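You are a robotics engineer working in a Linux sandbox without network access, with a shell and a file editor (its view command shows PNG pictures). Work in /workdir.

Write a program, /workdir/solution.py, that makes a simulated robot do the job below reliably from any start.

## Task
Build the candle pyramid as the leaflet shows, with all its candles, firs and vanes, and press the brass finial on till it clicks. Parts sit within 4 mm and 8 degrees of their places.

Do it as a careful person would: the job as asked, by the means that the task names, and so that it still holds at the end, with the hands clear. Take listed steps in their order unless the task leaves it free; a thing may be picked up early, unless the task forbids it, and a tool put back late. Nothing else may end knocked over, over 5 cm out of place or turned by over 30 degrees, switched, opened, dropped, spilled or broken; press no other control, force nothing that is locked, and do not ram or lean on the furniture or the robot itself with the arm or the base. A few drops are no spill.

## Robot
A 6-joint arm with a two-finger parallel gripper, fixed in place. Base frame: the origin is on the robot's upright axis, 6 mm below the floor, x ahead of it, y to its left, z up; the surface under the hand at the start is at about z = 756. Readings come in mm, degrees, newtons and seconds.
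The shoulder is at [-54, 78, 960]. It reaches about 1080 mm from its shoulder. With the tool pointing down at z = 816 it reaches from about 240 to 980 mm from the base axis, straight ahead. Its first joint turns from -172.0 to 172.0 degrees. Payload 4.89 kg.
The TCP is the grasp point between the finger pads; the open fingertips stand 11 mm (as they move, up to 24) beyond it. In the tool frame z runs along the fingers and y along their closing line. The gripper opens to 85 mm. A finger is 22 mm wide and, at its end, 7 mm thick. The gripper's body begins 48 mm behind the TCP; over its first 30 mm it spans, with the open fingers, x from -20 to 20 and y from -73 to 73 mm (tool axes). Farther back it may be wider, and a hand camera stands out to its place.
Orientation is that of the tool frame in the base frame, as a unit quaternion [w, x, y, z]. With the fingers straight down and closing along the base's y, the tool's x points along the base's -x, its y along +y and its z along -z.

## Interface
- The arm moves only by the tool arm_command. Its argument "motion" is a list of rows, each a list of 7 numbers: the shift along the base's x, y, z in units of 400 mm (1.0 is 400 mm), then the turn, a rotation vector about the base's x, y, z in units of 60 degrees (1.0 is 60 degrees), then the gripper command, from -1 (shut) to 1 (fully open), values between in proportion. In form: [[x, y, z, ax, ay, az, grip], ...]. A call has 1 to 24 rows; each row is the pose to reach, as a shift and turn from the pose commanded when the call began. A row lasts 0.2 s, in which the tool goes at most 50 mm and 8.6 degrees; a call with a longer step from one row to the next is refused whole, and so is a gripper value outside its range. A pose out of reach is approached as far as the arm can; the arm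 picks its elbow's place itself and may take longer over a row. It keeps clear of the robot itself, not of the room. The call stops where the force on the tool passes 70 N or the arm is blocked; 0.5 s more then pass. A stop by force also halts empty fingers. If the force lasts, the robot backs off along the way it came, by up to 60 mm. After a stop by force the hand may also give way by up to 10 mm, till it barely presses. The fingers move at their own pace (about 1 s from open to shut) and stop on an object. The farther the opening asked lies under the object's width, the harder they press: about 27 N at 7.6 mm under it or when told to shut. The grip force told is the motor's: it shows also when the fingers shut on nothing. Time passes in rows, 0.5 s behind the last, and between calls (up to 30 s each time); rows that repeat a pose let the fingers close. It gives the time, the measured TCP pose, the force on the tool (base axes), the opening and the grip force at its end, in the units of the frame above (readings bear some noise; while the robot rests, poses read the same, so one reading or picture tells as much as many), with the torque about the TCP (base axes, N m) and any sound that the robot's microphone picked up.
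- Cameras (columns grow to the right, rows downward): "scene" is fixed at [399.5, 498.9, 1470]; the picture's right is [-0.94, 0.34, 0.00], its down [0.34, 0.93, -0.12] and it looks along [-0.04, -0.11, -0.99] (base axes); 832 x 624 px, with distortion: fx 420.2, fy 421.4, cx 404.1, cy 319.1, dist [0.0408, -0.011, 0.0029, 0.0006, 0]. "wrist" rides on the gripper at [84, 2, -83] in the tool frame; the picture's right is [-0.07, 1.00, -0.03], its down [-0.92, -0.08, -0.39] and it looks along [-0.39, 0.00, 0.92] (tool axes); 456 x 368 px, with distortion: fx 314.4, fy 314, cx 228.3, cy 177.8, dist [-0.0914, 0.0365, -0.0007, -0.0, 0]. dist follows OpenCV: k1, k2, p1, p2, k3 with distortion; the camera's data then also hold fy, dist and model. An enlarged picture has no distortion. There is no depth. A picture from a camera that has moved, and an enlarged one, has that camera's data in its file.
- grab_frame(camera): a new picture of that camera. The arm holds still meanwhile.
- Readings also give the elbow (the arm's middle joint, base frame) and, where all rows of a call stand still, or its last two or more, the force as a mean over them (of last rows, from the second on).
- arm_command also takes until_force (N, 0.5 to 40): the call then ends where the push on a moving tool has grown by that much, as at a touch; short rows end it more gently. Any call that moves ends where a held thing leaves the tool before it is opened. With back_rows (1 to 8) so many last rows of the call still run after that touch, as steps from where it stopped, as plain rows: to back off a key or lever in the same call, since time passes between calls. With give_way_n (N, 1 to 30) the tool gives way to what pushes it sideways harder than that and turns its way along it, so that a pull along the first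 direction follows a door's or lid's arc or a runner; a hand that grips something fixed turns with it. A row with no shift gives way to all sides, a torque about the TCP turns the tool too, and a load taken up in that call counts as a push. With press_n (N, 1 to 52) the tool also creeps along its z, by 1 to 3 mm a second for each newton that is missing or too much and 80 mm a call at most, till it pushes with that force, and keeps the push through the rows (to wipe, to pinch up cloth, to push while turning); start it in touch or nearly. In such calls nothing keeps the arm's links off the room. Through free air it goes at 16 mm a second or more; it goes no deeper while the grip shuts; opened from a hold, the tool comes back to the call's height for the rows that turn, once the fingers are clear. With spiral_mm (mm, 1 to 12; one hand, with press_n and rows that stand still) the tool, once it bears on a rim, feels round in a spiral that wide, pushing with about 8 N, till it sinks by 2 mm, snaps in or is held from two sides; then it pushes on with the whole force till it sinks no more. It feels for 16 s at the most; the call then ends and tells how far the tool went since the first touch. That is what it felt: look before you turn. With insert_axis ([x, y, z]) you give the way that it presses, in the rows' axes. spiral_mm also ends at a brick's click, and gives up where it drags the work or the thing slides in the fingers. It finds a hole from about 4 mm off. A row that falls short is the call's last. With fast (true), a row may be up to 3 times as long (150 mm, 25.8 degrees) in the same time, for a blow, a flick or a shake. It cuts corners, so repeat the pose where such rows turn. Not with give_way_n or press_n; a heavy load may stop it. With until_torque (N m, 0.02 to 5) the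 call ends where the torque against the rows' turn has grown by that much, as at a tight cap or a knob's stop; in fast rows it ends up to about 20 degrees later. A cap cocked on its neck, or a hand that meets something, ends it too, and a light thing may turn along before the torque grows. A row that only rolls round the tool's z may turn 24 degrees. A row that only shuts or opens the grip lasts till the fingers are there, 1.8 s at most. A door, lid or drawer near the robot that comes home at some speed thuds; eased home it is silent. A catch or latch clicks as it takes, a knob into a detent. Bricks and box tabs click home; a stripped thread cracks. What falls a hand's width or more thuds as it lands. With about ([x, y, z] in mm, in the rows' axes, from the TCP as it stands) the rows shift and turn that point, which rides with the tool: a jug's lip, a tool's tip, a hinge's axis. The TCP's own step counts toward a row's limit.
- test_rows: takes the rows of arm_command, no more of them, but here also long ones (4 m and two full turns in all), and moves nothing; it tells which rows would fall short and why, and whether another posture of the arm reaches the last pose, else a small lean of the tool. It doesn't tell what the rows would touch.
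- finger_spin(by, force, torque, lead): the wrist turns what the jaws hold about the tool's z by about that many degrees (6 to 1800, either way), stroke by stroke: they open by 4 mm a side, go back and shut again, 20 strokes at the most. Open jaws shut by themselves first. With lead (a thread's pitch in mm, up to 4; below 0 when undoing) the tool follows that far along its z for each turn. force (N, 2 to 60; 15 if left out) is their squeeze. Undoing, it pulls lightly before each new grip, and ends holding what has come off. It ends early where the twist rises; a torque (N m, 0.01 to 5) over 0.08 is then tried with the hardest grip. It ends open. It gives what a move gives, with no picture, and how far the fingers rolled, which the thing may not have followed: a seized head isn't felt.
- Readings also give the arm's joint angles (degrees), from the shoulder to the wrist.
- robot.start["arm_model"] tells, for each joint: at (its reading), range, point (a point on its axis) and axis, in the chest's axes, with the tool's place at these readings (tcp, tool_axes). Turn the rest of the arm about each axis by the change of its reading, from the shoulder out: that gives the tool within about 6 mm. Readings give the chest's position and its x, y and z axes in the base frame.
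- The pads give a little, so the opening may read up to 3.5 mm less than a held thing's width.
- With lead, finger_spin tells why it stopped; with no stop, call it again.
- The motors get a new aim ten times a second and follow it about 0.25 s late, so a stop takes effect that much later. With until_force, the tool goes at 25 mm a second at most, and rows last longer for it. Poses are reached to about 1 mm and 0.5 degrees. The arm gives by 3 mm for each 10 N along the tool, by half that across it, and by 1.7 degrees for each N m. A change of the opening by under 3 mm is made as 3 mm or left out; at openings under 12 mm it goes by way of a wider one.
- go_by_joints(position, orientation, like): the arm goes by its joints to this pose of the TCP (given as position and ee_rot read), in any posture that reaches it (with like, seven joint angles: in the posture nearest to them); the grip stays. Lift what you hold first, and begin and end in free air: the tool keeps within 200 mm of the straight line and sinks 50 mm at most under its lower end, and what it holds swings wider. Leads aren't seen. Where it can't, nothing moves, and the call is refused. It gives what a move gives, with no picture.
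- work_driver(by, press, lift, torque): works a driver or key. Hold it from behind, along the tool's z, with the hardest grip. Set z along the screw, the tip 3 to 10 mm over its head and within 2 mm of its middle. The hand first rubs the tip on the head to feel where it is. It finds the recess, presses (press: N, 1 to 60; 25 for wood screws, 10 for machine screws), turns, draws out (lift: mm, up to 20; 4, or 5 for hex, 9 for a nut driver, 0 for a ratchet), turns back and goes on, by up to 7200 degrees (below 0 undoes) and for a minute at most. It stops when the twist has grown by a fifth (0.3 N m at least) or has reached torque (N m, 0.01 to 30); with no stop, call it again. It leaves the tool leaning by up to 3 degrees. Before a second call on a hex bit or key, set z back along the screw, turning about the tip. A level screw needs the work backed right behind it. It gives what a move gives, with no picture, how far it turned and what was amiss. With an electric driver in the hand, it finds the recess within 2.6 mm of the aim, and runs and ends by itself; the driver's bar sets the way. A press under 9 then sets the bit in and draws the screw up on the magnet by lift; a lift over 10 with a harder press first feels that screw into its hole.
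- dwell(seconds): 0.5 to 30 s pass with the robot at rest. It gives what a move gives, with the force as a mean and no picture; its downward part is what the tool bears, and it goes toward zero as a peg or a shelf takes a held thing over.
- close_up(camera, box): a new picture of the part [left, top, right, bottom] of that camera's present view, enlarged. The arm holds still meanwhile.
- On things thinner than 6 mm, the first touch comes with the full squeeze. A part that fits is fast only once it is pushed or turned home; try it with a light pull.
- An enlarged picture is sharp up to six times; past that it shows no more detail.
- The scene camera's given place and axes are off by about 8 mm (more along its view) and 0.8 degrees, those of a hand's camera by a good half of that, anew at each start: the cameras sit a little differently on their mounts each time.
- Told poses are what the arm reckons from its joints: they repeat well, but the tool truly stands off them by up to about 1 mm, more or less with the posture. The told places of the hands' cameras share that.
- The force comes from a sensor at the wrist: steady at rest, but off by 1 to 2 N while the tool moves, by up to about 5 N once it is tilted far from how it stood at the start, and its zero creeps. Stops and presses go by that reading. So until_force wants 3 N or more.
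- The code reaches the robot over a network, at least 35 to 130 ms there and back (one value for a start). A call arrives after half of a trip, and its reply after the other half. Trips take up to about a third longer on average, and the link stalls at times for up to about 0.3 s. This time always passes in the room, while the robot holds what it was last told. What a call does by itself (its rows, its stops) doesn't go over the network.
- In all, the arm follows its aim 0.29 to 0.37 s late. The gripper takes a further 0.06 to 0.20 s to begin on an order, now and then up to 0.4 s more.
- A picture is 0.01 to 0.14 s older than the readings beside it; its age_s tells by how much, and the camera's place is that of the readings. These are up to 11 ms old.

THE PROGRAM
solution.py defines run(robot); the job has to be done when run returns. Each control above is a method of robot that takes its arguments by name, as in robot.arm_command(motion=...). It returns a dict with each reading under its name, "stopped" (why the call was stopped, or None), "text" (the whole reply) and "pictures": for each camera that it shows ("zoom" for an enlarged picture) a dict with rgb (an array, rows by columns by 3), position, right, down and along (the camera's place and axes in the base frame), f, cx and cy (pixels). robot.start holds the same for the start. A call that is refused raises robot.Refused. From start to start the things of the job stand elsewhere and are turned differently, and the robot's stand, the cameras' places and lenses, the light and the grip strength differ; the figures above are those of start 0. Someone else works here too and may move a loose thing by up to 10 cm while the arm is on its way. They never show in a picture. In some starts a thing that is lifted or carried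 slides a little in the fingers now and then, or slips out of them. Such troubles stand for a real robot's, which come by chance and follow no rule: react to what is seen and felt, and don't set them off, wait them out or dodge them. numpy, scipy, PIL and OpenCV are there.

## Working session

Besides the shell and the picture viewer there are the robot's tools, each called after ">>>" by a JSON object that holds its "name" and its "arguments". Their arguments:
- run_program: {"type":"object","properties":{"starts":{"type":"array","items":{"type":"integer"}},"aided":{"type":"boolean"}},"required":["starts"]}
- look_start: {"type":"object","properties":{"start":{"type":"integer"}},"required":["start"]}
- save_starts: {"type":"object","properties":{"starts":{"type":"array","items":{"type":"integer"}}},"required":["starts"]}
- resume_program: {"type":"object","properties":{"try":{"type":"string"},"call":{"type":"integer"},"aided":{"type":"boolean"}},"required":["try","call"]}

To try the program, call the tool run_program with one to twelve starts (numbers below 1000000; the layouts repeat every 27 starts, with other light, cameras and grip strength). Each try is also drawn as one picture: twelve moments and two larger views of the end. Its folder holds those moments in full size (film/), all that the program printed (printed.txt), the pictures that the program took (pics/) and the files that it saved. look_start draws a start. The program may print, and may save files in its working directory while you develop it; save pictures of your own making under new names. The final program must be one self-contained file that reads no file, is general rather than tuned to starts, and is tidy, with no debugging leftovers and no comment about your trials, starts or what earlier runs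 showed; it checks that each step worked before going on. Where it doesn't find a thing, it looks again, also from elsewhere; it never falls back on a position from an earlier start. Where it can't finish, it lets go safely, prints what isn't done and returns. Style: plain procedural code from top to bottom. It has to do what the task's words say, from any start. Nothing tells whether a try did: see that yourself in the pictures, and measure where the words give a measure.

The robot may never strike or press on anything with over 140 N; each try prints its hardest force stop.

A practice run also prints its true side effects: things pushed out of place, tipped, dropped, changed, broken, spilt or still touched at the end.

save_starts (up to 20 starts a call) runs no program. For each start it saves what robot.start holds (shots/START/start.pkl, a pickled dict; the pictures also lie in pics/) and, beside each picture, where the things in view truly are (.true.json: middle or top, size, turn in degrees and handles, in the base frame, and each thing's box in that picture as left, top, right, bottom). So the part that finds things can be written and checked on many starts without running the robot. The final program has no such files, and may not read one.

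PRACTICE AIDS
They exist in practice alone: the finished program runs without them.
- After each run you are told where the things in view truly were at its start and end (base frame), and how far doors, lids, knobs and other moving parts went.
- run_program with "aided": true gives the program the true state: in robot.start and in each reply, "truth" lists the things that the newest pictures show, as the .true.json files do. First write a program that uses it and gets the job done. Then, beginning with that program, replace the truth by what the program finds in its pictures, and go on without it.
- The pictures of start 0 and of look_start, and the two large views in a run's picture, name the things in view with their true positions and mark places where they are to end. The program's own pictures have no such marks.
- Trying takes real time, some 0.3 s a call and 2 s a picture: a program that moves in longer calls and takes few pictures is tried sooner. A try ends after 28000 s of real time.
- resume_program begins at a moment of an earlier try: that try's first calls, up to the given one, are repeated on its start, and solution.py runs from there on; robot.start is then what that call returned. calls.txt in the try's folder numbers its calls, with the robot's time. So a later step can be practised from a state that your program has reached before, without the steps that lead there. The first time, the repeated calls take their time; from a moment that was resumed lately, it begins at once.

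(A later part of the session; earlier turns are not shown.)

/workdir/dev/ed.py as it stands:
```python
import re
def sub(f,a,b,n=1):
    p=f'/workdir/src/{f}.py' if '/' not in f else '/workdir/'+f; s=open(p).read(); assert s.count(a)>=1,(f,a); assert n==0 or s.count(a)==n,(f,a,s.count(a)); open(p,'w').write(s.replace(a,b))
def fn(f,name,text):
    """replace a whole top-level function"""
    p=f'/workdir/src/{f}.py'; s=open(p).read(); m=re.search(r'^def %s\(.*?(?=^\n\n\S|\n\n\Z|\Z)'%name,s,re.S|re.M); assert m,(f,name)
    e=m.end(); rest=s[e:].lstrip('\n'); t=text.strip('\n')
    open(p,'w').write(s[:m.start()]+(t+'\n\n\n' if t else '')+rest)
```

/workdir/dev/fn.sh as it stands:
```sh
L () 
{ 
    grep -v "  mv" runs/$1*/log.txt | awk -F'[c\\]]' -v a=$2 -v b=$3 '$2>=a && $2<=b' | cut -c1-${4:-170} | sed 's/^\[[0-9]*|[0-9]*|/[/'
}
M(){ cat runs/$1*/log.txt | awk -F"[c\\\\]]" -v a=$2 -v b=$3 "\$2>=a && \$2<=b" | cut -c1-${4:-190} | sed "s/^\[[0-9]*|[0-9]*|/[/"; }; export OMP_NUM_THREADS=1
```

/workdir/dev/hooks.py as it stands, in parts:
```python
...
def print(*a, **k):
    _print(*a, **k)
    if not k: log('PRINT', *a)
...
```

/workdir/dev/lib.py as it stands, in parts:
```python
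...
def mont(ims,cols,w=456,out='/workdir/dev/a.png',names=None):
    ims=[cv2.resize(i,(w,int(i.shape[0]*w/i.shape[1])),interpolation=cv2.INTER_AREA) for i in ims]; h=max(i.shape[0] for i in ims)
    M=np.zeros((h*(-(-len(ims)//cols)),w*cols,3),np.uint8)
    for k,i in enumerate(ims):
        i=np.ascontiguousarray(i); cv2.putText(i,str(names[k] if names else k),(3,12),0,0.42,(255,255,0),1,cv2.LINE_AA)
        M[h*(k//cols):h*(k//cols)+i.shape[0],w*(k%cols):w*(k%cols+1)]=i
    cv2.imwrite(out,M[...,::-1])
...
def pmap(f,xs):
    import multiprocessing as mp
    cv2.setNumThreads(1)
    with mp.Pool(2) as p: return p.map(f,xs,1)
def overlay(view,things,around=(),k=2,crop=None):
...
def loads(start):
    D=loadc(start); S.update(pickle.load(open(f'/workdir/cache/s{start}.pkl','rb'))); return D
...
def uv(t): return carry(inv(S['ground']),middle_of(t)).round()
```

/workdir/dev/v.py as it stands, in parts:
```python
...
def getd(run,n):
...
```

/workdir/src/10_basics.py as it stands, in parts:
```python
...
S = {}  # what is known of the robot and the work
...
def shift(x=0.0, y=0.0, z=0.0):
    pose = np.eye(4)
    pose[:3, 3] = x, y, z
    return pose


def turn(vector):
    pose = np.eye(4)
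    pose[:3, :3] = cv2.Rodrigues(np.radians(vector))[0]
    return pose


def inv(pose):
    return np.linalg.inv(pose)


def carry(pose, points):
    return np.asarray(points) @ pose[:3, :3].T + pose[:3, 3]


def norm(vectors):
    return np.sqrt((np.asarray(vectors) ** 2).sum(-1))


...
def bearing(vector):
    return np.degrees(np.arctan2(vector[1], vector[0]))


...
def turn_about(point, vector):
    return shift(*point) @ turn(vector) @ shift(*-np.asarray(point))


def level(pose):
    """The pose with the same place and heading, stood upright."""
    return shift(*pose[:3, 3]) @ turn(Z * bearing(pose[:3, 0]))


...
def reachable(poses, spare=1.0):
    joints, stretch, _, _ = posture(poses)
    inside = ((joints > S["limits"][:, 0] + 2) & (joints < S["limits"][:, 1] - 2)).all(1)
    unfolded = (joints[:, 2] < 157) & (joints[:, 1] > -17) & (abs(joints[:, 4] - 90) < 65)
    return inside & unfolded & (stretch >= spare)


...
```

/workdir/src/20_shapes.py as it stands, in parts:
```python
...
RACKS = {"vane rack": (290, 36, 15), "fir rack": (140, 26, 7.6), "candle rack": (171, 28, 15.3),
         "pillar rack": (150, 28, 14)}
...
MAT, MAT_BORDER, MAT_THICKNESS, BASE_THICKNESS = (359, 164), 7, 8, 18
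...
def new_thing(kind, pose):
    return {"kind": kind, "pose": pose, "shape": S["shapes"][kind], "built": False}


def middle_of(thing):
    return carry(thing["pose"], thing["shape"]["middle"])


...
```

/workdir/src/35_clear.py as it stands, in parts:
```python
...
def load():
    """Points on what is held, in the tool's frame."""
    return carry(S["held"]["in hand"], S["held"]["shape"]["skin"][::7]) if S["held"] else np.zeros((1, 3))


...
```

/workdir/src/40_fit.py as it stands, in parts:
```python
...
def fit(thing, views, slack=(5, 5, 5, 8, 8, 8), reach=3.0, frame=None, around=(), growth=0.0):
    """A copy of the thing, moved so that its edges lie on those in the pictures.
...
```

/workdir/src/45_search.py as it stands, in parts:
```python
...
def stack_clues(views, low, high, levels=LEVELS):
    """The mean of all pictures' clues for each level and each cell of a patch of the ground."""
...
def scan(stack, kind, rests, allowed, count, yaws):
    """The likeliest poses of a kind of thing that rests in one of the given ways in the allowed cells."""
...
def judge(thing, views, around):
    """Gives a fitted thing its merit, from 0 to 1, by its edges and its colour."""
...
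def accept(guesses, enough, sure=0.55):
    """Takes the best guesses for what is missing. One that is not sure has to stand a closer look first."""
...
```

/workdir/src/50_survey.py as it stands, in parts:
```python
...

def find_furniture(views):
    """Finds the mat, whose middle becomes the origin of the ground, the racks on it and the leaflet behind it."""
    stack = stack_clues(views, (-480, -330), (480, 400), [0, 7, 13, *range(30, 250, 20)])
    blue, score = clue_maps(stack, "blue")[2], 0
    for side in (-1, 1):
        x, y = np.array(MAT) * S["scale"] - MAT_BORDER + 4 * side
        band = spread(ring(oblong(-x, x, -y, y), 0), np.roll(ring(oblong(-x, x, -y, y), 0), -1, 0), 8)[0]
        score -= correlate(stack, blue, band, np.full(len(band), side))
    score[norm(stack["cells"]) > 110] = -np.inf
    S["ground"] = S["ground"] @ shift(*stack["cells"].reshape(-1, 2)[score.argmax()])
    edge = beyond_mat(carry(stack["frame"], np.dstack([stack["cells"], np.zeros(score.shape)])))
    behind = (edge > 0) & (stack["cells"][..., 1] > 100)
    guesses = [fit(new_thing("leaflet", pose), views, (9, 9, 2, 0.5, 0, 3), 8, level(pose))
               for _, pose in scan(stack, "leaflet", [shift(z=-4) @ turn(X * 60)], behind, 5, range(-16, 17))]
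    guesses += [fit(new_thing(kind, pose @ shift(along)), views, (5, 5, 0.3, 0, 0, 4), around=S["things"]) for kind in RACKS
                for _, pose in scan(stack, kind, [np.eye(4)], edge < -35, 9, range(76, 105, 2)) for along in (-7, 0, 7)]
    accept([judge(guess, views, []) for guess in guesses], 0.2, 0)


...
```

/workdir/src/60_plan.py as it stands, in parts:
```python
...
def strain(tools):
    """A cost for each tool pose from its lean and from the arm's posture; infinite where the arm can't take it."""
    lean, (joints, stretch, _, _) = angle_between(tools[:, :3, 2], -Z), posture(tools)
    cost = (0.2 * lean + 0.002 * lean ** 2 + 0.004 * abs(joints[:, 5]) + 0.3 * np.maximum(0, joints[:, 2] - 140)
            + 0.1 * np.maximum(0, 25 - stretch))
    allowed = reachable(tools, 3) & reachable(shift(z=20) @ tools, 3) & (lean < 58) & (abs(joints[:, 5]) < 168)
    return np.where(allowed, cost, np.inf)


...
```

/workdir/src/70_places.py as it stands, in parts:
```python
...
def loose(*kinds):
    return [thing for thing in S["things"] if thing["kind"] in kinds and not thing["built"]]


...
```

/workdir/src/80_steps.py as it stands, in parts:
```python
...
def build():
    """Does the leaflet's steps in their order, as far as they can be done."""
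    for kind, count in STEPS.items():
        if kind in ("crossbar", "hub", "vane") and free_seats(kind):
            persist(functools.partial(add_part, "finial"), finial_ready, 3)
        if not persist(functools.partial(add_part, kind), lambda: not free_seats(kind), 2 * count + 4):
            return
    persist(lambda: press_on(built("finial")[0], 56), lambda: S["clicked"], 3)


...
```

```bash
cd /workdir; . dev/fn.sh; cat > /tmp/w2.py <<'E'
exec(open('/workdir/dev/v.py').read())
ims=[]
for n in (92,93,97):
    d=getd('022_start263',n)
    for v in d['views']: ims.append(overlay(v,[t for t in d['things'] if t['kind'] in RACKS]+[d['found']],d['around']))
for t in d['things']:
    if t['kind'] in RACKS: print(t['kind'],carry(inv(S['ground']),middle_of(t)).round(1),bearing((inv(S['ground'])@t['pose'])[:3,0]).round(1),t['merit'])
print(S['scale'], uv(S['base']))
mont(ims,2,600)
E
python3 /tmp/w2.py; grep "plan finial\|plan vane\|PRINT" runs/022_start263/log.txt | cut -c1-150; cat src/40_fit.py
```

```text
fir rack [148.7 -59.7   3.5] 90.1 0.7439601170592929
pillar rack [209.2 -35.6   7.2] 90.0 0.5711947599389299
candle rack [209.2 -45.2   7.2] 90.0 0.5681038730628634
vane rack [-205.6    0.8    6.4] 90.0 0.48040974966641353
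0.9302432073641609 [ 0. 43. 16.]
[800|1221|c578] plan finial [244. -23.   7.] cost 35 w 16.7 lean 12 seat None tip [ 1.8 -1.8 20. ]
[820|1239|c583] PRINT Setback: the fingers met something on the way to a finial.
[841|1288|c591] plan finial [244. -23.   7.] cost 36 w 16.7 lean 13 seat None tip [ 1.8 -1.8 20. ]
[861|1304|c596] PRINT Setback: the fingers met something on the way to a finial.
[886|1340|c605] plan finial [243. -23.   8.] cost 54 w 16.7 lean 51 seat None tip [-3.9  3.9 11.2]
[899|1351|c611] PRINT Setback: the fingers met something on the way to a finial.
[984|1487|c678] plan finial [244. -23.   8.] cost 33 w 16.7 lean 10 seat None tip [ 1.8 -1.8 20. ]
[1002|1501|c683] PRINT Setback: the fingers met something on the way to a finial.
[1023|1535|c691] plan finial [244. -23.   8.] cost 52 w 16.7 lean 50 seat None tip [-3.9  3.9 11.2]
[1032|1544|c696] PRINT Setback: the fingers met something on the way to a finial.
[1041|1557|c704] plan finial [244. -23.   8.] cost 53 w 16.7 lean 50 seat None tip [-3.9  3.9 11.2]
[1050|1565|c709] PRINT Setback: the fingers met something on the way to a finial.
[1121|1664|c759] plan finial [244. -23.   8.] cost 49 w 16.7 lean 50 seat None tip [-3.9  3.9 11.2]
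[1130|1673|c764] PRINT Setback: the fingers met something on the way to a finial.
[1140|1700|c772] plan finial [244. -23.   7.] cost 46 w 16.7 lean 10 seat None tip [ 0.7 -0.7 19.9]
[1160|1716|c777] PRINT Setback: the fingers met something on the way to a finial.
[1168|1730|c785] plan finial [244. -23.   8.] cost 54 w 16.7 lean 50 seat None tip [-3.9  3.9 11.2]
[1177|1739|c790] PRINT Setback: the fingers met something on the way to a finial.
[1192|1759|c799] plan vane [-333. -155.   -0.] cost 28 w 11.0 lean 40 seat 5 tip [6.3 0.  6.1]
[1245|1870|c839] PRINT Setback: the vane can't be taken where it is.
[1276|1894|c847] plan vane [-241.  -23.   14.] cost 14 w 11.0 lean 3 seat 4 tip [6.  0.  4.7]
[1337|1991|c891] plan vane [-241.   24.   14.] cost 28 w 11.0 lean 3 seat 3 tip [6.  0.  2.2]
[1391|2070|c933] plan vane [-241.  -69.   15.] cost 30 w 11.0 lean 14 seat 2 tip [6.  0.  4.7]
[1436|2157|c974] plan vane [-241.   70.   14.] cost 30 w 11.0 lean 13 seat 1 tip [6.  0.  4.7]
[1520|2335|c1016] PRINT Setback: the vane can't be taken where it is.
[1590|2426|c1024] plan vane [-262.  255.   -1.] cost 74 w 14.5 lean 39 seat None tip [ 7.5 -1.4  6.8]
[1648|2487|c1051] plan vane [269.  74.   7.] cost 38 w 11.0 lean 36 seat 0 tip [5.8 0.  3.5]
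[1716|2601|c1093] plan finial [244. -23.   8.] cost 40 w 16.7 lean 16 seat None tip [ 0.6 -1.  20. ]
[1736|2616|c1098] PRINT Setback: the fingers met something on the way to a finial.
[1758|2663|c1106] plan finial [244. -23.   8.] cost 41 w 16.7 lean 15 seat None tip [ 0.6 -1.  20. ]
[1778|2677|c1111] PRINT Setback: the fingers met something on the way to a finial.
[1800|2723|c1119] plan finial [244. -23.   8.] cost 43 w 16.7 lean 16 seat None tip [ 0.6 -1.  20. ]
[1820|2736|c1124] PRINT Setback: the fingers met something on the way to a finial.
[1842|2782|c1132] plan finial [244. -23.   8.] cost 48 w 16.7 lean 16 seat None tip [ 0.6 -1.  20. ]
[1862|2797|c1137] PRINT Setback: the fingers met something on the way to a finial.
[1870|2809|c1145] plan finial [244. -23.   8.] cost 58 w 16.7 lean 51 seat None tip [-3.3  5.7 12.4]
[1879|2816|c1150] PRINT Setback: the fingers met something on the way to a finial.
[1888|2828|c1158] plan finial [244. -23.   7.] cost 60 w 16.7 lean 50 seat None tip [-4.6  4.6 12.4]
[1926|2868|c1180] PRINT Not done: finial.
# ---------------------------------------------------------------- fitting shapes to pictures

ONE = np.float32(100)  # large maps are kept as whole numbers, in which this stands for 1


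def hidden(view, points, things):
    """Which of the points the things or the fingers hide from the camera."""
    eye = view["eye"][:3, 3]
    covered = np.zeros(len(points), bool)
    sights = unit(points - eye)
    for thing in [*things, {"pose": view["tool"], "shape": hand_shape(round(view["width"] * 2) / 2)}]:
        shape, offset = thing["shape"], middle_of(thing) - eye
        near = ~covered & (offset @ offset - (sights @ offset) ** 2 < shape["radius"] ** 2)
        if near.any():
            planes = (shape["planes"] @ inv(thing["pose"])).astype(np.float32)
            here = points[near].astype(np.float32) @ planes[:, :3].T + (planes[:, 3] + np.float32(0.15))
            rise = (eye - points[near]).astype(np.float32) @ planes[:, :3].T
            crossing = -here / np.where(rise == 0, np.float32(1e-9), rise)
            enters = np.maximum.reduceat(np.where(rise < 0, crossing, 0), shape["pieces"], 1)
            leaves = np.minimum.reduceat(np.where(rise >= 0, crossing, 1), shape["pieces"], 1)
            covered[near] = (enters < leaves).any(1)
    return covered


def visible_edges(view, thing, around, most=260):
    """Indices of the thing's edge points that show in the picture, and how surely each shows."""
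    shape = thing["shape"]
    to_eye = carry(inv(thing["pose"]), view["eye"][:3, 3]) - shape["points"]
    front = np.einsum("ijk,ik->ij", shape["faces"], to_eye) > 0
    outline = front[:, 0] != front[:, 1]
    chosen = np.flatnonzero(outline | front[:, 0] & (shape["sharp"] | shape["rim"]))
    spots, depth = project(view, carry(thing["pose"], shape["points"][chosen]))
    seen = in_picture(view, spots) & (depth > 20)
    chosen, depth = chosen[seen], depth[seen]
    pixels = shape["lengths"][chosen] * norm(np.cross(shape["along"][chosen], unit(to_eye[chosen]))) * view["f"] / depth
    chosen = chosen[np.diff(np.floor(np.r_[0, pixels.cumsum()] / max(2.0, pixels.sum() / most))) > 0]
    chosen = chosen[~hidden(view, carry(thing["pose"], shape["points"][chosen]), [thing, *around])]
    return chosen, np.where(outline | shape["rim"], 1.0, 0.5)[chosen]


def slopes(view):
    """The picture's brightness, and the slopes of it and of two colour differences to the right and downward."""
    if "slopes" not in view:
        mix = np.float32([[0.33, 0.34, 0.33], [0.9, -0.9, 0], [0.4, 0.4, -0.8]])
        image = cv2.GaussianBlur(view["rgb"].astype(np.float32) @ mix.T, (0, 0), 0.6 if view["f"] < 600 else 1.0)
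        view["slopes"] = (np.uint8(image[..., 0]),
                          *(np.int16(cv2.Sobel(image, -1, *way, scale=ONE / 8)) for way in ((1, 0), (0, 1))))
    return view["slopes"]


def find_edges(view, points, along, reach):
    """For each edge point, the clearest picture edges beside it: their offsets (mm) along a normal and their clarity."""
    brightness, right, down = slopes(view)
    spots, depth = project(view, points)
    normal = unit(np.cross(points - view["eye"][:3, 3], along))
    across = (normal @ view["eye"][:3, :3])[:, :2]
    pixel = depth * norm(across) / view["f"]
    across = unit(across).astype(np.float32)[:, None]
    span = int(np.clip(reach / np.median(pixel), 3, 70)) + 1
    steps = np.arange(-span, span + 1)
    places = spots[:, None] + steps[:, None] * across
    gx, gy = sample(right, places) / ONE, sample(down, places) / ONE
    slope = norm(gx * across[..., :1] + gy * across[..., 1:])
    sideways = norm(gy * across[..., :1] - gx * across[..., 1:])
    before, at, after = slope[:, :-2], slope[:, 1:-1], slope[:, 2:]
    strength = np.maximum(at - 1.5 * sideways[:, 1:-1], 0) * (at > before) * (at >= after)
    strength /= 1.5 + 0.03 * sample(brightness, places[:, span - 3:span + 4:2]).mean(1, keepdims=True)
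    offsets = (steps[1:-1] + np.clip((after - before) / 2 / np.maximum(2 * at - before - after, 1e-6), -1, 1))
    best = np.argsort(-strength, 1)[:, :5]
    strength = np.take_along_axis(strength, best, 1)
    return normal, np.take_along_axis(offsets, best, 1) * pixel[:, None], strength ** 2 / (1 + strength ** 2), pixel


def gather_edges(thing, views, edges, reach):
    rows = []
    for view, (chosen, trust) in zip(views, edges):
        if len(chosen) > 5:
            points = carry(thing["pose"], thing["shape"]["points"][chosen])
            along = thing["shape"]["along"][chosen] @ thing["pose"][:3, :3].T
            rows.append((points, trust / max(1, len(chosen) / 60), *find_edges(view, points, along, reach)))
    return [np.concatenate(column) for column in zip(*rows)]


def fit(thing, views, slack=(5, 5, 5, 8, 8, 8), reach=3.0, frame=None, around=(), growth=0.0):
    """A copy of the thing, moved so that its edges lie on those in the pictures.

    slack says how far it may be off along and about the axes of the frame; growth does so for its size.
    The copy's "support" is the share of its visible edges that were found.
    """
    frame = shift(*middle_of(thing)) if frame is None else frame
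    stiffness = 1 / np.maximum(np.r_[slack[:3], np.radians(slack[3:]), growth], 1e-6) ** 2
    start, found, change = thing["pose"], dict(thing, support=0.0, shown=0.0), np.zeros(7)
    reaches = [r for r in reach / 1.7 ** np.arange(6) if r > 0.6] + [0.5, 0.5]
    for stage, tolerance in enumerate(reaches):
        if stage % 2 == 0:
            edges = [visible_edges(view, found, around) for view in views]
        columns = gather_edges(found, views, edges, 1.6 * tolerance)
        if not columns:
            return dict(thing, support=0.0, shown=0.0)
        points, trust, normal, offsets, clarity, pixel = columns
        local, normal = carry(inv(frame), points) - change[:3], normal @ frame[:3, :3]
        jacobian = np.c_[normal, np.cross(local, normal), (local * normal).sum(1)]
        width, step, rows = np.hypot(0.6 * tolerance, 0.7 * pixel)[:, None], np.zeros(7), np.arange(len(points))
        for _ in range(4):
            merit = clarity / (1 + ((offsets - (jacobian @ step)[:, None]) / width) ** 2 / 2) ** 2
            best = merit.argmax(1)
            weight = trust * merit[rows, best] / (0.3 ** 2 + (0.7 * pixel) ** 2)
            step = np.linalg.solve(jacobian.T * weight @ jacobian + np.diag(stiffness),
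                                   jacobian.T * weight @ offsets[rows, best] - stiffness * change)
        change += step
        moved = shift(*change[:3]) @ turn(np.degrees(change[3:6])) @ np.diag([*[1 + change[6]] * 3, 1])
        found.update(pose=frame @ moved @ inv(frame) @ start, shown=trust.sum(),
                     support=trust @ merit[rows, best] / trust.sum())
    return found


def calibrate(views):
    """Finds how the hand camera truly sits from points that several pictures share, and returns those points."""
    sift = cv2.SIFT_create(1500, contrastThreshold=0.01, enable_precise_upscale=True)
    rays, marks = [], []
    for view in views:
        keys, descriptions = sift.detectAndCompute(cv2.cvtColor(view["rgb"], cv2.COLOR_RGB2GRAY), None)
        rays.append(ring((np.reshape([key.pt for key in keys], (-1, 2)) - view["centre"]) / view["f"], 1))
        marks.append(descriptions)
    pairs, sights = [], []
    for i, j in itertools.combinations([k for k in range(len(views)) if len(rays[k]) > 10], 2):
        matches = [a for a, b in cv2.BFMatcher().knnMatch(marks[i], marks[j], k=2) if a.distance < 0.7 * b.distance]
        for match in sorted(matches, key=lambda m: m.distance)[:200]:
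            pairs.append((i, j))
            sights.append((rays[i][match.queryIdx], rays[j][match.trainIdx]))
    pairs, sights, tools = np.array(pairs), unit(np.array(sights)), np.array([view["tool"] for view in views])

    def mount(change):
        return S["told mount"] @ shift(*change[:3]) @ turn(change[3:] / 6)

    def meet(change):
        eyes = (tools @ mount(change))[pairs]
        a, b = np.einsum("npij,npj->pni", eyes[..., :3, :3], sights)
        gap, normal = eyes[:, 1, :3, 3] - eyes[:, 0, :3, 3], np.cross(a, b)
        miss = 400 * (normal * gap).sum(1) / np.maximum(np.hypot(norm(np.cross(gap, a)), norm(np.cross(gap, b))), 1)
        distance = (np.cross(gap, b) * normal).sum(1) / np.maximum(norm(normal), 1e-6) ** 2
        return miss, eyes[:, 0, :3, 3] + a * distance[:, None], norm(normal)

    change = np.zeros(6)
    for limit, spread_px in ((20, 3), (4, 0.7), (1.2, 0.3)):
        miss, points, parallax = meet(change)
        good = (abs(miss) < limit) & (abs(points[:, 2] - TABLE_HEIGHT - 80) < 140) & (parallax > 0.15)
        pairs, sights = pairs[good], sights[good]
        change = least_squares(lambda c: np.r_[meet(c)[0], c / 30], change, loss="cauchy", f_scale=spread_px).x
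    S["mount"] = mount(change)
    for view in views:
        view["eye"] = view["tool"] @ S["mount"]
    return meet(change)[1]
```

View /workdir/dev/a.png

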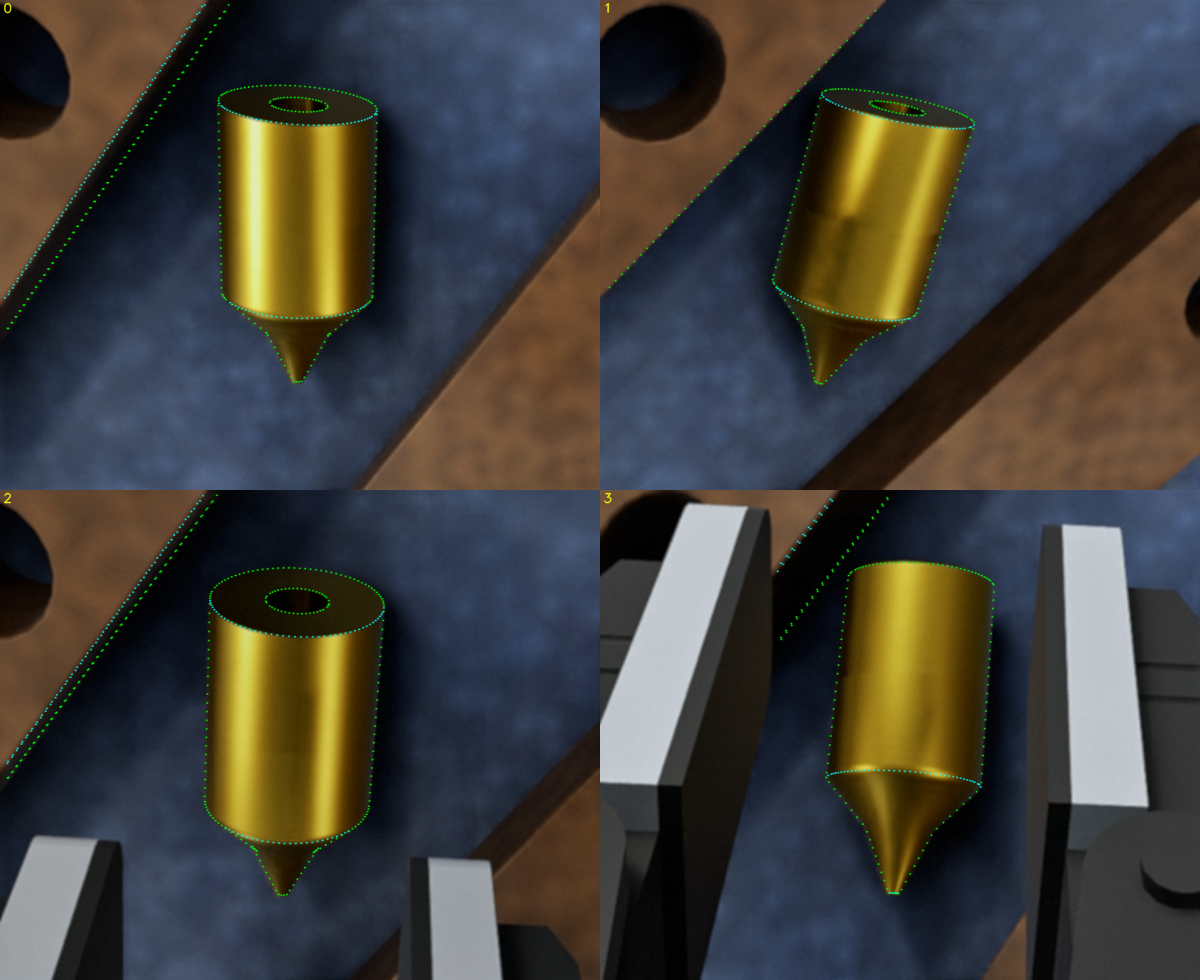

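```bash
cd /workdir; . dev/fn.sh; cat > /tmp/e.py <<'E'
exec(open('/workdir/dev/ed.py').read())
sub('50_survey','''    guesses += [fit(new_thing(kind, pose @ shift(along)), views, (5, 5, 0.3, 0, 0, 4), around=S["things"]) for kind in RACKS
                for _, pose in scan(stack, kind, [np.eye(4)], edge < -35, 9, range(76, 105, 2)) for along in (-7, 0, 7)]
    accept([judge(guess, views, []) for guess in guesses], 0.2, 0)
''','''    accept([judge(guess, views, []) for guess in guesses] + rack_guesses(stack, views, edge < -35), 0.2, 0)
''')
sub('50_survey','''def find_furniture(views):''','''def rack_guesses(stack, views, allowed):
    """The racks look much alike, so they are chosen together: one of each kind, each in a place of its own."""
    options = [[] for _ in RACKS]
    for kind, found in zip(RACKS, options):
        for _, pose in scan(stack, kind, [np.eye(4)], allowed, 9, range(76, 105, 2)):
            fits = [fit(new_thing(kind, pose @ shift(along)), views, (5, 5, 0.3, 0, 0, 4), around=S["things"])
                    for along in (-7, 0, 7)]
            found.append(judge(max(fits, key=lambda rack: rack["support"]), views, []))
    choices = sorted(itertools.product(*filter(None, options)), key=lambda racks: -sum(rack["merit"] for rack in racks))
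    return next((list(racks) for racks in choices
                 if all(norm(middle_of(a) - middle_of(b)) > 40 for a, b in itertools.combinations(racks, 2))), [])


def find_furniture(views):''')
sub('60_plan','(lean < 58)','(lean < (64 if S["held"] else 58))')
sub('80_steps','2 * count + 4','3 * count + 7')
E
python3 /tmp/e.py; grep -n "lean < " src/60_plan.py; cat dev/t_search.py; cat > /tmp/w2.py <<'E'
exec(open('/workdir/dev/lib.py').read())
def one(s):
    D=loads(s); S['things']=[S['base']]; S['ground']=S["base"]["pose"] @ shift(z=-BASE_THICKNESS * S["scale"]); S.update(held=None,setbacks=0)
    find_furniture(D['V']); b=inv(S['base']['pose'])
    print(s,' '.join(f"{t['kind'][:3]}{(carry(b,middle_of(t))[:2]/S['scale']).round().astype(int)}{t['merit']:.2f}" for t in sorted(S['things'][1:],key=lambda t:t['kind'])),flush=True)
pmap(one,range(108,135))
E
timeout 560 python3 /tmp/w2.py
```

```text
72:    allowed = reachable(tools, 3) & reachable(shift(z=20) @ tools, 3) & (lean < (64 if S["held"] else 58)) & (abs(joints[:, 5]) < 168)
exec(open('/workdir/dev/lib.py').read()); exec(open('dev/dims.py').read())
def measure(g,y):
    ok=any(t['kind']==g['kind'] and norm(middle_of(t)-middle_of(g))<7 and abs(t['pose'][:3,2]@g['pose'][:3,2])>.9 and (t['merit']>.4 or t['kind']!='vane') for t in OLD); N.append(g['kind'][:3]+'+-'[not ok]); return ok
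def one(s):
    global OLD,N; OLD=pickle.load(open(f'cache/old/s{s}.pkl','rb'))['things']; N=[]
    D=loadc(s); S['held']=None; t=time.time(); assert find_base(D['mat'],D['P'],D['V'],D['B']); find_furniture(D['V'])
    search(STEPS,D['V'],(-450,-250),(450,330)); t=time.time()-t
    pickle.dump(dict(S),open(f'cache/s{s}.pkl','wb')); msg=''; errs=[]
    for tr in truths(D):
        k=NAMES.get(tr['name'])
        if k is None: continue
        e=min([(norm((middle_of(a)-tr['centre']-(Z*3.3 if k=='candle' else 0))),a['merit']) for a in S['things'] if a['kind']==k]+[(999,0)]); errs.append(e[0])
        if e[0]>3.5: msg+=f" {k}:{e[0]:.0f}(m{e[1]:.2f},t{tr['tilt']})"
    for t in OLD:
        e=min([norm(middle_of(a)-middle_of(t)) for a in S['things'] if a['kind']==t['kind']]+[999])
        if e>2.5: msg+=f" OLD {t['kind']}:{e:.0f}"
    msg+=' '+''.join(N)
    low=sorted((round(float(a['merit']),2),a['kind']) for a in S['things'][1:])[:2]
    return f"{s} med {np.median(errs):.1f} miss {[k for k in [*RACKS,*STEPS] if missing(k)]} {low}{msg}"
print('\n'.join(pmap(one,[int(a) for a in sys.argv[1:]] or range(108,135))))
108 can[225 -94]0.67 fir[ 160 -110]0.79 lea[ -5 227]0.72 pil[ 300 -105]0.57 van[-221  -45]0.60
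109 can[225 -95]0.70 fir[ 160 -110]0.81 lea[  7 223]0.66 pil[ 300 -105]0.67 van[-221  -45]0.61
110 can[225 -94]0.65 fir[ 160 -110]0.80 lea[ 15 223]0.60 pil[ 300 -105]0.66 van[-221  -45]0.53
111 can[225 -94]0.43 fir[ 160 -110]0.77 lea[ 15 222]0.59 pil[ 300 -105]0.63 van[-221  -45]0.55
112 can[225 -95]0.69 fir[ 160 -110]0.83 lea[ 54 231]0.49 pil[ 300 -105]0.66 van[-221  -45]0.59
113 can[225 -94]0.65 fir[ 160 -110]0.71 lea[ -9 219]0.72 pil[ 300 -105]0.59 van[-221  -45]0.53
114 can[225 -95]0.72 fir[ 160 -110]0.79 lea[-24 239]0.83 pil[ 300 -105]0.69 van[-221  -45]0.60
115 can[225 -95]0.75 fir[ 160 -110]0.81 lea[ 14 233]0.66 pil[ 300 -105]0.63 van[-221  -45]0.60
117 can[225 -94]0.71 fir[ 160 -110]0.76 lea[  4 226]0.72 pil[ 300 -105]0.55 van[-221  -45]0.62
116 can[225 -94]0.67 fir[ 160 -110]0.78 lea[-28 216]0.53 pil[ 300 -105]0.50 van[-221  -45]0.64
118 can[225 -95]0.72 fir[ 160 -110]0.83 lea[ 16 231]0.68 pil[ 300 -105]0.66 van[-221  -45]0.61
119 can[225 -95]0.64 fir[ 160 -110]0.73 lea[-14 222]0.71 pil[ 300 -105]0.61 van[-221  -45]0.54
120 can[225 -95]0.69 fir[ 160 -110]0.72 lea[  4 233]0.68 pil[ 300 -105]0.62 van[-221  -45]0.58
121 can[225 -94]0.65 fir[ 160 -110]0.75 lea[-20 232]0.56 pil[ 300 -105]0.65 van[-221  -45]0.54
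123 can[225 -95]0.77 fir[ 160 -110]0.80 lea[-15 221]0.62 pil[ 300 -105]0.65 van[-221  -45]0.47
122 can[225 -95]0.73 fir[ 160 -110]0.76 lea[-18 236]0.69 pil[ 300 -105]0.59 van[-221  -45]0.59
124 can[225 -95]0.69 fir[ 160 -110]0.82 lea[  1 224]0.66 pil[ 300 -105]0.66 van[-221  -45]0.64
125 can[225 -95]0.69 fir[ 160 -110]0.70 lea[ -6 221]0.74 pil[ 300 -105]0.60 van[-221  -45]0.56
126 can[225 -94]0.68 fir[ 160 -110]0.75 lea[  4 209]0.72 pil[ 300 -105]0.61 van[-221  -45]0.57
127 can[225 -95]0.72 fir[ 160 -110]0.81 lea[ -3 225]0.54 pil[ 300 -105]0.57 van[-221  -45]0.60
129 can[225 -95]0.64 fir[ 160 -110]0.81 lea[ -1 221]0.74 pil[ 300 -105]0.64 van[-221  -45]0.61
128 can[225 -94]0.60 fir[ 160 -110]0.74 lea[  3 230]0.65 pil[ 300 -105]0.52 van[-221  -45]0.50
130 can[225 -94]0.64 fir[ 160 -110]0.74 lea[ -2 216]0.67 pil[ 300 -105]0.74 van[-221  -45]0.57
131 can[225 -95]0.66 fir[ 160 -110]0.90 lea[  0 226]0.80 pil[ 300 -105]0.60 van[-221  -45]0.64
132 can[225 -95]0.62 fir[ 160 -110]0.80 lea[ 15 223]0.71 pil[ 300 -105]0.66 van[-221  -45]0.53
133 can[225 -95]0.63 fir[ 160 -110]0.82 lea[  3 225]0.58 pil[ 300 -105]0.61 van[-221  -45]0.60
134 can[225 -95]0.68 fir[ 160 -110]0.82 lea[-20 235]0.66 pil[ 300 -105]0.62 van[-221  -45]0.54
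```

```bash
cd /workdir; sed -n 36,140p src/50_survey.py; grep -n "MAT_BORDER\|\"blue\"\|\"brown\"\|RACKS" src/*.py | cut -c1-170
```

```text
def facing(point, offset=0.0):
    """The tool's heading at that point with its last joint turned by the offset."""
    return posture(shift(*point))[0][0, 0] + offset


def overview(mat):
    """Wide pictures of the mat and the table round it, each spot from three sides."""
    spots = [(-270, 140), (-240, -70), (0, -80), (240, -70), (280, 110)]
    if norm(carry(mat, [-270, 140, 0]) - S["tool"][:3, 3]) > norm(carry(mat, [280, 110, 0]) - S["tool"][:3, 3]):
        spots.reverse()
    views, side = [], -np.sign(posture(S["tool"])[0][0, 5] + 1e-6)
    for offset in (115 * side, 0, -115 * side):
        for u, v in spots:
            target = carry(mat, [u, v, 0])
            if travel(viewpoint(target, 365, facing(target, offset))):
                views.append(snap())
        spots.reverse()
    return views


def base_views(middle):
    """Closer pictures of the base, with the hand leaning all ways."""
    views, side = [], -np.sign(posture(S["tool"])[0][0, 5] + 1e-6)
    for offset, lean in ((150, (0, -12)), (80, (0, 18)), (60, (18, -24)), (0, (0, 20)), (-60, (-18, -24)), (-80, (0, 18))):
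        if travel(viewpoint(middle, 330, facing(middle, offset * side), (lean[0] * side, lean[1]))):
            views.append(snap([middle], 120))
    return views


def find_base(rough, points, wide, close):
    """Finds the base, which gives the kit's size and the height of the mat. Tells whether it is there."""
    local = carry(inv(rough), points)
    heights = local[(abs(local[:, :2] - [12, 42]) < [95, 50]).all(1), 2]
    if len(heights) < 10:
        return False
    make_shapes(0.96)
    S["ground"] = rough @ shift(z=np.median(heights))
    stack = stack_clues(wide, (-180, -110), (200, 190), [0])
    guesses = scan(stack, "base", [np.eye(4)], np.ones(stack["cells"].shape[:2]), 3, range(-12, 13, 2))
    fits = [fit(new_thing("base", pose), wide + close, (9, 9, 9, 0, 0, 5), 6, pose, growth=0.05) for _, pose in guesses]
    base = max(fits, key=lambda thing: thing["support"], default={"support": 0})
    if base["support"] < 0.35:
        return False
    make_shapes(0.96 * norm(base["pose"][:3, 0]))
    S["base"] = dict(new_thing("base", level(base["pose"])), built=True)
    S["ground"] = S["base"]["pose"] @ shift(z=-BASE_THICKNESS * S["scale"])
    S["things"] = [S["base"]]
    return True


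def rack_guesses(stack, views, allowed):
    """The racks look much alike, so they are chosen together: one of each kind, each in a place of its own."""
    options = [[] for _ in RACKS]
    for kind, found in zip(RACKS, options):
        for _, pose in scan(stack, kind, [np.eye(4)], allowed, 9, range(76, 105, 2)):
            fits = [fit(new_thing(kind, pose @ shift(along)), views, (5, 5, 0.3, 0, 0, 4), around=S["things"])
                    for along in (-7, 0, 7)]
            found.append(judge(max(fits, key=lambda rack: rack["support"]), views, []))
    choices = sorted(itertools.product(*filter(None, options)), key=lambda racks: -sum(rack["merit"] for rack in racks))
    return next((list(racks) for racks in choices
                 if all(norm(middle_of(a) - middle_of(b)) > 40 for a, b in itertools.combinations(racks, 2))), [])


def find_furniture(views):
    """Finds the mat, whose middle becomes the origin of the ground, the racks on it and the leaflet behind it."""
    stack = stack_clues(views, (-480, -330), (480, 400), [0, 7, 13, *range(30, 250, 20)])
    blue, score = clue_maps(stack, "blue")[2], 0
    for side in (-1, 1):
        x, y = np.array(MAT) * S["scale"] - MAT_BORDER + 4 * side
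        band = spread(ring(oblong(-x, x, -y, y), 0), np.roll(ring(oblong(-x, x, -y, y), 0), -1, 0), 8)[0]
        score -= correlate(stack, blue, band, np.full(len(band), side))
    score[norm(stack["cells"]) > 110] = -np.inf
    S["ground"] = S["ground"] @ shift(*stack["cells"].reshape(-1, 2)[score.argmax()])
    edge = beyond_mat(carry(stack["frame"], np.dstack([stack["cells"], np.zeros(score.shape)])))
    behind = (edge > 0) & (stack["cells"][..., 1] > 100)
    guesses = [fit(new_thing("leaflet", pose), views, (9, 9, 2, 0.5, 0, 3), 8, level(pose))
               for _, pose in scan(stack, "leaflet", [shift(z=-4) @ turn(X * 60)], behind, 5, range(-16, 17))]
    accept([judge(guess, views, []) for guess in guesses] + rack_guesses(stack, views, edge < -35), 0.2, 0)


def survey():
    """Finds the base, the furniture round it and the parts. Tells whether the base was found."""
    for swing in (0, 40, -80):
        if swing:
            travel(turn_about(S["shoulder"], Z * swing) @ S["tool"])
        for _, rough in mat_guesses(snap(camera="scene"))[:2]:
            wide, close = overview(rough), base_views(carry(rough, [12, 42, 17]))
            if len(wide + close) > 8 and find_base(rough, calibrate(wide + close), wide, close):
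                find_furniture(wide)
                search(STEPS, wide, *TABLE)
                return True
    return False


src/20_shapes.py:86:RACKS = {"vane rack": (290, 36, 15), "fir rack": (140, 26, 7.6), "candle rack": (171, 28, 15.3),
src/20_shapes.py:108:           "brass": ((0.2, -0.85), (0.45, -2), 0.4), "brown": ((0.28, -0.22), (0.5, -0.42), 0.2),
src/20_shapes.py:109:           "blue": ((-0.06, 0.1), (-0.3, 0.4), 0.12)}
src/20_shapes.py:111:         "leaflet": "white", **dict.fromkeys(RACKS, "brown"),
src/20_shapes.py:115:PERIOD = {"turntable": 120, "hub": 60, "crossbar": 180, **dict.fromkeys(RACKS, 180)}
src/20_shapes.py:116:MAT, MAT_BORDER, MAT_THICKNESS, BASE_THICKNESS = (359, 164), 7, 8, 18
src/20_shapes.py:135:    for kind, (length, width, height) in RACKS.items():
src/45_search.py:5:TOPS = {"base": 0, "turntable": 8, "crossbar": 12, "hub": 16} | {kind: size[2] for kind, size in RACKS.items()}
src/50_survey.py:89:    options = [[] for _ in RACKS]
src/50_survey.py:90:    for kind, found in zip(RACKS, options):
src/50_survey.py:103:    blue, score = clue_maps(stack, "blue")[2], 0
src/50_survey.py:105:        x, y = np.array(MAT) * S["scale"] - MAT_BORDER + 4 * side
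src/75_look.py:131:        on_mat = [thing for thing in loose(*STEPS, *RACKS) if beyond_mat(middle_of(thing)) < 0 and thing is not S["held"]]
```

```bash
cd /workdir; . dev/fn.sh; cat > /tmp/w2.py <<'E'
exec(open('/workdir/dev/lib.py').read())
R={}
for s in range(108,135):
    T=pickle.load(open(f'/workdir/cache/s{s}.pkl','rb')); b=inv(T['base']['pose'])
    R.setdefault('mat',[]).append((b@T['ground'])[:3,3]/T['scale'])
    for t in T['things']:
        if t['kind'] in RACKS: R.setdefault(t['kind'],[]).append(np.r_[(b@t['pose'])[:3,3]/T['scale'],bearing((b@t['pose'])[:3,0])])
for k,v in R.items(): print(k,np.median(v,0),np.std(v,0))
E
python3 /tmp/w2.py
```

```text
mat [  0.   -45.16 -18.  ] [0.83 0.95 0.  ]
fir rack [ 160.09 -110.01  -17.83   90.02] [0.11 0.08 0.21 0.04]
candle rack [225.08 -94.52 -17.73  90.01] [0.09 0.07 0.23 0.04]
vane rack [-221.13  -44.96  -18.59   90.02] [0.09 0.11 0.22 0.03]
pillar rack [ 300.14 -105.    -17.72   90.01] [0.1  0.11 0.24 0.03]
```

```bash
cd /workdir; . dev/fn.sh; cat > /tmp/e.py <<'E'
exec(open('/workdir/dev/ed.py').read())
sub('20_shapes','''RACKS = {"vane rack": (290, 36, 15), "fir rack": (140, 26, 7.6), "candle rack": (171, 28, 15.3),
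         "pillar rack": (150, 28, 14)}
''','''# Mat, base and racks are one piece. Places on the mat count from its middle; a rack has a size and a place.
MAT, MAT_THICKNESS, BASE_PLACE = (359, 164), 8, np.array([0, 45, 18])
RACKS = {"vane rack": ((36, 290, 14.5), (-221, 0)), "fir rack": ((26, 140, 7.8), (160, -65)),
         "candle rack": ((28, 171, 15.6), (225, -49.5)), "pillar rack": ((28, 150, 14.3), (300, -60))}
''')
sub('20_shapes','''MAT, MAT_BORDER, MAT_THICKNESS, BASE_THICKNESS = (359, 164), 7, 8, 18
''','')
sub('20_shapes','''           "brass": ((0.2, -0.85), (0.45, -2), 0.4), "brown": ((0.28, -0.22), (0.5, -0.42), 0.2),
           "blue": ((-0.06, 0.1), (-0.3, 0.4), 0.12)}''','''           "brass": ((0.2, -0.85), (0.45, -2), 0.4)}''')
sub('20_shapes','''         "leaflet": "white", **dict.fromkeys(RACKS, "brown"),
         **dict''','''         "leaflet": "white", **dict''')
sub('20_shapes',''', "crossbar": 180, **dict.fromkeys(RACKS, 180)}''',''', "crossbar": 180}''')
sub('20_shapes','for kind, (length, width, height) in RACKS.items():','for kind, ((length, width, height), _) in RACKS.items():')
sub('45_search','for kind, size in RACKS.items()}','for kind, (size, _) in RACKS.items()}')
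fn('50_survey','rack_guesses','')
fn('50_survey','find_furniture','''
def find_leaflet(views):
    """Finds the leaflet, which stands behind the mat and has to be kept clear of."""
    stack = stack_clues(views, (-400, 140), (400, 440), [0, 7, 13, *range(30, 250, 20)])
    scans = scan(stack, "leaflet", [shift(z=-4) @ turn(X * 60)], stack["cells"][..., 1] > MAT[1], 5, range(-16, 17))
    fits = [fit(new_thing("leaflet", pose), views, (9, 9, 2, 0.5, 0, 3), 8, level(pose)) for _, pose in scans]
    accept([judge(found, views, []) for found in fits], 0.2, 0)
''')
sub('50_survey','find_furniture(wide)','find_leaflet(wide)')
sub('50_survey','"""Finds the base, the furniture round it and the parts.','"""Finds the base, the leaflet and the parts.')
sub('50_survey','''    S["ground"] = S["base"]["pose"] @ shift(z=-BASE_THICKNESS * S["scale"])
    S["things"] = [S["base"]]
''','''    S["ground"] = S["base"]["pose"] @ shift(*-BASE_PLACE * S["scale"])
    S["things"] = [S["base"]] + [new_thing(kind, S["ground"] @ shift(*np.array(place) * S["scale"]))
                                 for kind, (_, place) in RACKS.items()]
''')
sub('50_survey','''"""Finds the base, which gives the kit's size and the height of the mat.''','''"""Finds the base, which gives the kit's size, the racks and the ground: a frame in the mat's middle.

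   ''')
sub('50_survey','''    Tells whether it is there."""
    local''','''    Tells whether it is there.
    """
    local''')
sub('60_plan','''    allowed = reachable(tools, 3) & reachable(shift(z=20) @ tools, 3) & (lean < (64 if S["held"] else 58)) & (abs(joints[:, 5]) < 168)
    return np.where(allowed, cost, np.inf)''','''    allowed = (lean < (64 if S["held"] else 58)) & (abs(joints[:, 5]) < 168)
    return np.where(allowed & reachable(tools, 3) & reachable(shift(z=20) @ tools, 3), cost, np.inf)''')
sub('dev/t_search.py','find_furniture','find_leaflet')
sub('dev/t_search.py','(450,330)','(450,380)')
E
python3 /tmp/e.py; sed -n '/^def find_base/,/^def survey/p' src/50_survey.py; cp cache/s1[0-3][0-9].pkl cache/old/; timeout 570 python3 dev/t_search.py
```

```text
def find_base(rough, points, wide, close):
    """Finds the base, which gives the kit's size, the racks and the ground: a frame in the mat's middle.

    Tells whether it is there.
    """
    local = carry(inv(rough), points)
    heights = local[(abs(local[:, :2] - [12, 42]) < [95, 50]).all(1), 2]
    if len(heights) < 10:
        return False
    make_shapes(0.96)
    S["ground"] = rough @ shift(z=np.median(heights))
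    stack = stack_clues(wide, (-180, -110), (200, 190), [0])
    guesses = scan(stack, "base", [np.eye(4)], np.ones(stack["cells"].shape[:2]), 3, range(-12, 13, 2))
    fits = [fit(new_thing("base", pose), wide + close, (9, 9, 9, 0, 0, 5), 6, pose, growth=0.05) for _, pose in guesses]
    base = max(fits, key=lambda thing: thing["support"], default={"support": 0})
    if base["support"] < 0.35:
        return False
    make_shapes(0.96 * norm(base["pose"][:3, 0]))
    S["base"] = dict(new_thing("base", level(base["pose"])), built=True)
    S["ground"] = S["base"]["pose"] @ shift(*-BASE_PLACE * S["scale"])
    S["things"] = [S["base"]] + [new_thing(kind, S["ground"] @ shift(*np.array(place) * S["scale"]))
                                 for kind, (_, place) in RACKS.items()]
    return True


def find_leaflet(views):
    """Finds the leaflet, which stands behind the mat and has to be kept clear of."""
    stack = stack_clues(views, (-400, 140), (400, 440), [0, 7, 13, *range(30, 250, 20)])
    scans = scan(stack, "leaflet", [shift(z=-4) @ turn(X * 60)], stack["cells"][..., 1] > MAT[1], 5, range(-16, 17))
    fits = [fit(new_thing("leaflet", pose), views, (9, 9, 2, 0.5, 0, 3), 8, level(pose)) for _, pose in scans]
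    accept([judge(found, views, []) for found in fits], 0.2, 0)


def survey():multiprocessing.pool.RemoteTraceback: 
"""
Traceback (most recent call last):
  File "/workdir/dev/t_search.py", line 18, in one
    low=sorted((round(float(a['merit']),2),a['kind']) for a in S['things'][1:])[:2]
        ~~~~~~^^^^^^^^^^^^^^^^^^^^^^^^^^^^^^^^^^^^^^^^^^^^^^^^^^^^^^^^^^^^^^^^^
  File "/workdir/dev/t_search.py", line 18, in <genexpr>
    low=sorted((round(float(a['merit']),2),a['kind']) for a in S['things'][1:])[:2]
                            ~^^^^^^^^^
KeyError: 'merit'
"""

The above exception was the direct cause of the following exception:

Traceback (most recent call last):
  File "/workdir/dev/t_search.py", line 20, in <module>
    print('\n'.join(pmap(one,[int(a) for a in sys.argv[1:]] or range(108,135))))
                    ~~~~^^^^^^^^^^^^^^^^^^^^^^^^^^^^^^^^^^^^^^^^^^^^^^^^^^^^^^
  File "<string>", line 19, in pmap
KeyError: 'merit'
```

```bash
cd /workdir; . dev/fn.sh; cat > /tmp/e.py <<'E'
exec(open('/workdir/dev/ed.py').read())
sub('50_survey','''    S["base"] = dict(new_thing("base", level(base["pose"])), built=True)
    S["ground"] = S["base"]["pose"] @ shift(*-BASE_PLACE * S["scale"])
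    S["things"] = [S["base"]] + [new_thing(kind, S["ground"] @ shift(*np.array(place) * S["scale"]))
                                 for kind, (_, place) in RACKS.items()]
    return True
''','''    for pose in level(base["pose"]), level(base["pose"]) @ turn(Z * 180):
        S["ground"] = pose @ shift(*-BASE_PLACE * S["scale"])
        racks = [new_thing(kind, S["ground"] @ shift(*np.array(place) * S["scale"])) for kind, (_, place) in RACKS.items()]
        if np.mean([fit(rack, wide, (1, 1, 0.3, 0, 0, 1))["support"] for rack in racks]) > 0.3:
            S["base"] = dict(new_thing("base", pose), built=True)
            S["things"] = [S["base"], *racks]
            return True
    return False
''')
sub('50_survey','''    Tells whether it is there.
    """
    local''','''    Tells whether it is there. The racks show which way round it stands.
    """
    local''')
sub('dev/t_search.py',"S['things'][1:])[:2]","S['things'][5:])[:2]; msg+=' racks %.2f %.2f'%tuple(np.mean([fit(dict(r,pose=turn_about(S['base']['pose'][:3,3],Z*a)@r['pose']),D['V'],(1,1,.3,0,0,1))['support'] for r in loose(*RACKS)]) for a in (0,180))")
E
python3 /tmp/e.py; timeout 575 python3 dev/t_search.py
```

```text
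108 med 0.9 miss [] [(0.35, 'finial'), (0.53, 'fir')] fir+fin+ racks 0.67 0.10
109 med 1.0 miss [] [(0.46, 'candle'), (0.51, 'candle')] can+can+can+ racks 0.70 0.09
110 med 0.9 miss [] [(0.55, 'fir'), (0.56, 'pillar')] fir+ racks 0.66 0.07
111 med 1.2 miss [] [(0.54, 'fir'), (0.55, 'pillar')] OLD leaflet:19 fir+ racks 0.64 0.08
112 med 0.7 miss [] [(0.49, 'leaflet'), (0.58, 'pillar')] OLD leaflet:36  racks 0.69 0.09
113 med 1.4 miss [] [(0.32, 'finial'), (0.46, 'fir')] pil+sha+fir+fir+fin+ racks 0.62 0.10
114 med 0.8 miss [] [(0.55, 'shaft'), (0.58, 'pillar')]  racks 0.70 0.09
115 med 1.3 miss [] [(0.52, 'finial'), (0.54, 'fir')] can+fir+fin+ racks 0.70 0.09
116 med 0.9 miss [] [(0.53, 'leaflet'), (0.58, 'candle')]  racks 0.65 0.09
117 med 0.5 miss [] [(0.49, 'finial'), (0.55, 'fir')] OLD leaflet:5 fir+fin+ racks 0.67 0.10
118 med 1.0 miss [] [(0.61, 'fir'), (0.62, 'fir')]  racks 0.70 0.10
119 med 1.1 miss [] [(0.44, 'finial'), (0.51, 'fir')] OLD leaflet:8 sha+fir+fin+ racks 0.63 0.10
120 med 1.0 miss [] [(0.5, 'fir'), (0.57, 'leaflet')] OLD leaflet:6 fir+ racks 0.66 0.10
121 med 0.9 miss [] [(0.39, 'finial'), (0.67, 'shaft')] OLD leaflet:6 OLD finial:4 fin-fin+ racks 0.65 0.09
122 med 0.9 miss [] [(0.58, 'fir'), (0.61, 'vane')] OLD leaflet:7  racks 0.67 0.11
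123 med 0.6 miss [] [(0.45, 'finial'), (0.59, 'fir')] fin+ racks 0.69 0.09
124 med 1.4 miss [] [(0.5, 'fir'), (0.52, 'pillar')] OLD leaflet:16 can+can+can+can+pil+fir+ racks 0.71 0.09
125 med 0.8 miss [] [(0.58, 'fir'), (0.58, 'pillar')] OLD leaflet:5  racks 0.64 0.09
126 med 2.1 miss [] [(0.44, 'finial'), (0.53, 'pillar')] sha+pil+fin+ racks 0.66 0.10
127 med 0.8 miss [] [(0.54, 'leaflet'), (0.59, 'hub')]  racks 0.69 0.10
128 med 1.3 miss [] [(0.48, 'fir'), (0.51, 'pillar')] OLD finial:330 sha+pil+fir+ racks 0.59 0.08
129 med 1.2 miss [] [(0.56, 'pillar'), (0.61, 'pillar')]  racks 0.70 0.10
130 med 1.2 miss [] [(0.41, 'candle'), (0.46, 'finial')] can+can+fir+fin+can+ racks 0.67 0.09
131 med 0.7 miss [] [(0.56, 'pillar'), (0.59, 'shaft')]  racks 0.72 0.10
132 med 1.1 miss [] [(0.52, 'fir'), (0.55, 'shaft')] OLD finial:3 sha+fir+ racks 0.66 0.11
133 med 0.9 miss [] [(0.38, 'finial'), (0.53, 'fir')] OLD finial:5 fir+fir+fin+ racks 0.67 0.09
134 med 1.2 miss [] [(0.56, 'shaft'), (0.57, 'finial')]  racks 0.67 0.10
```

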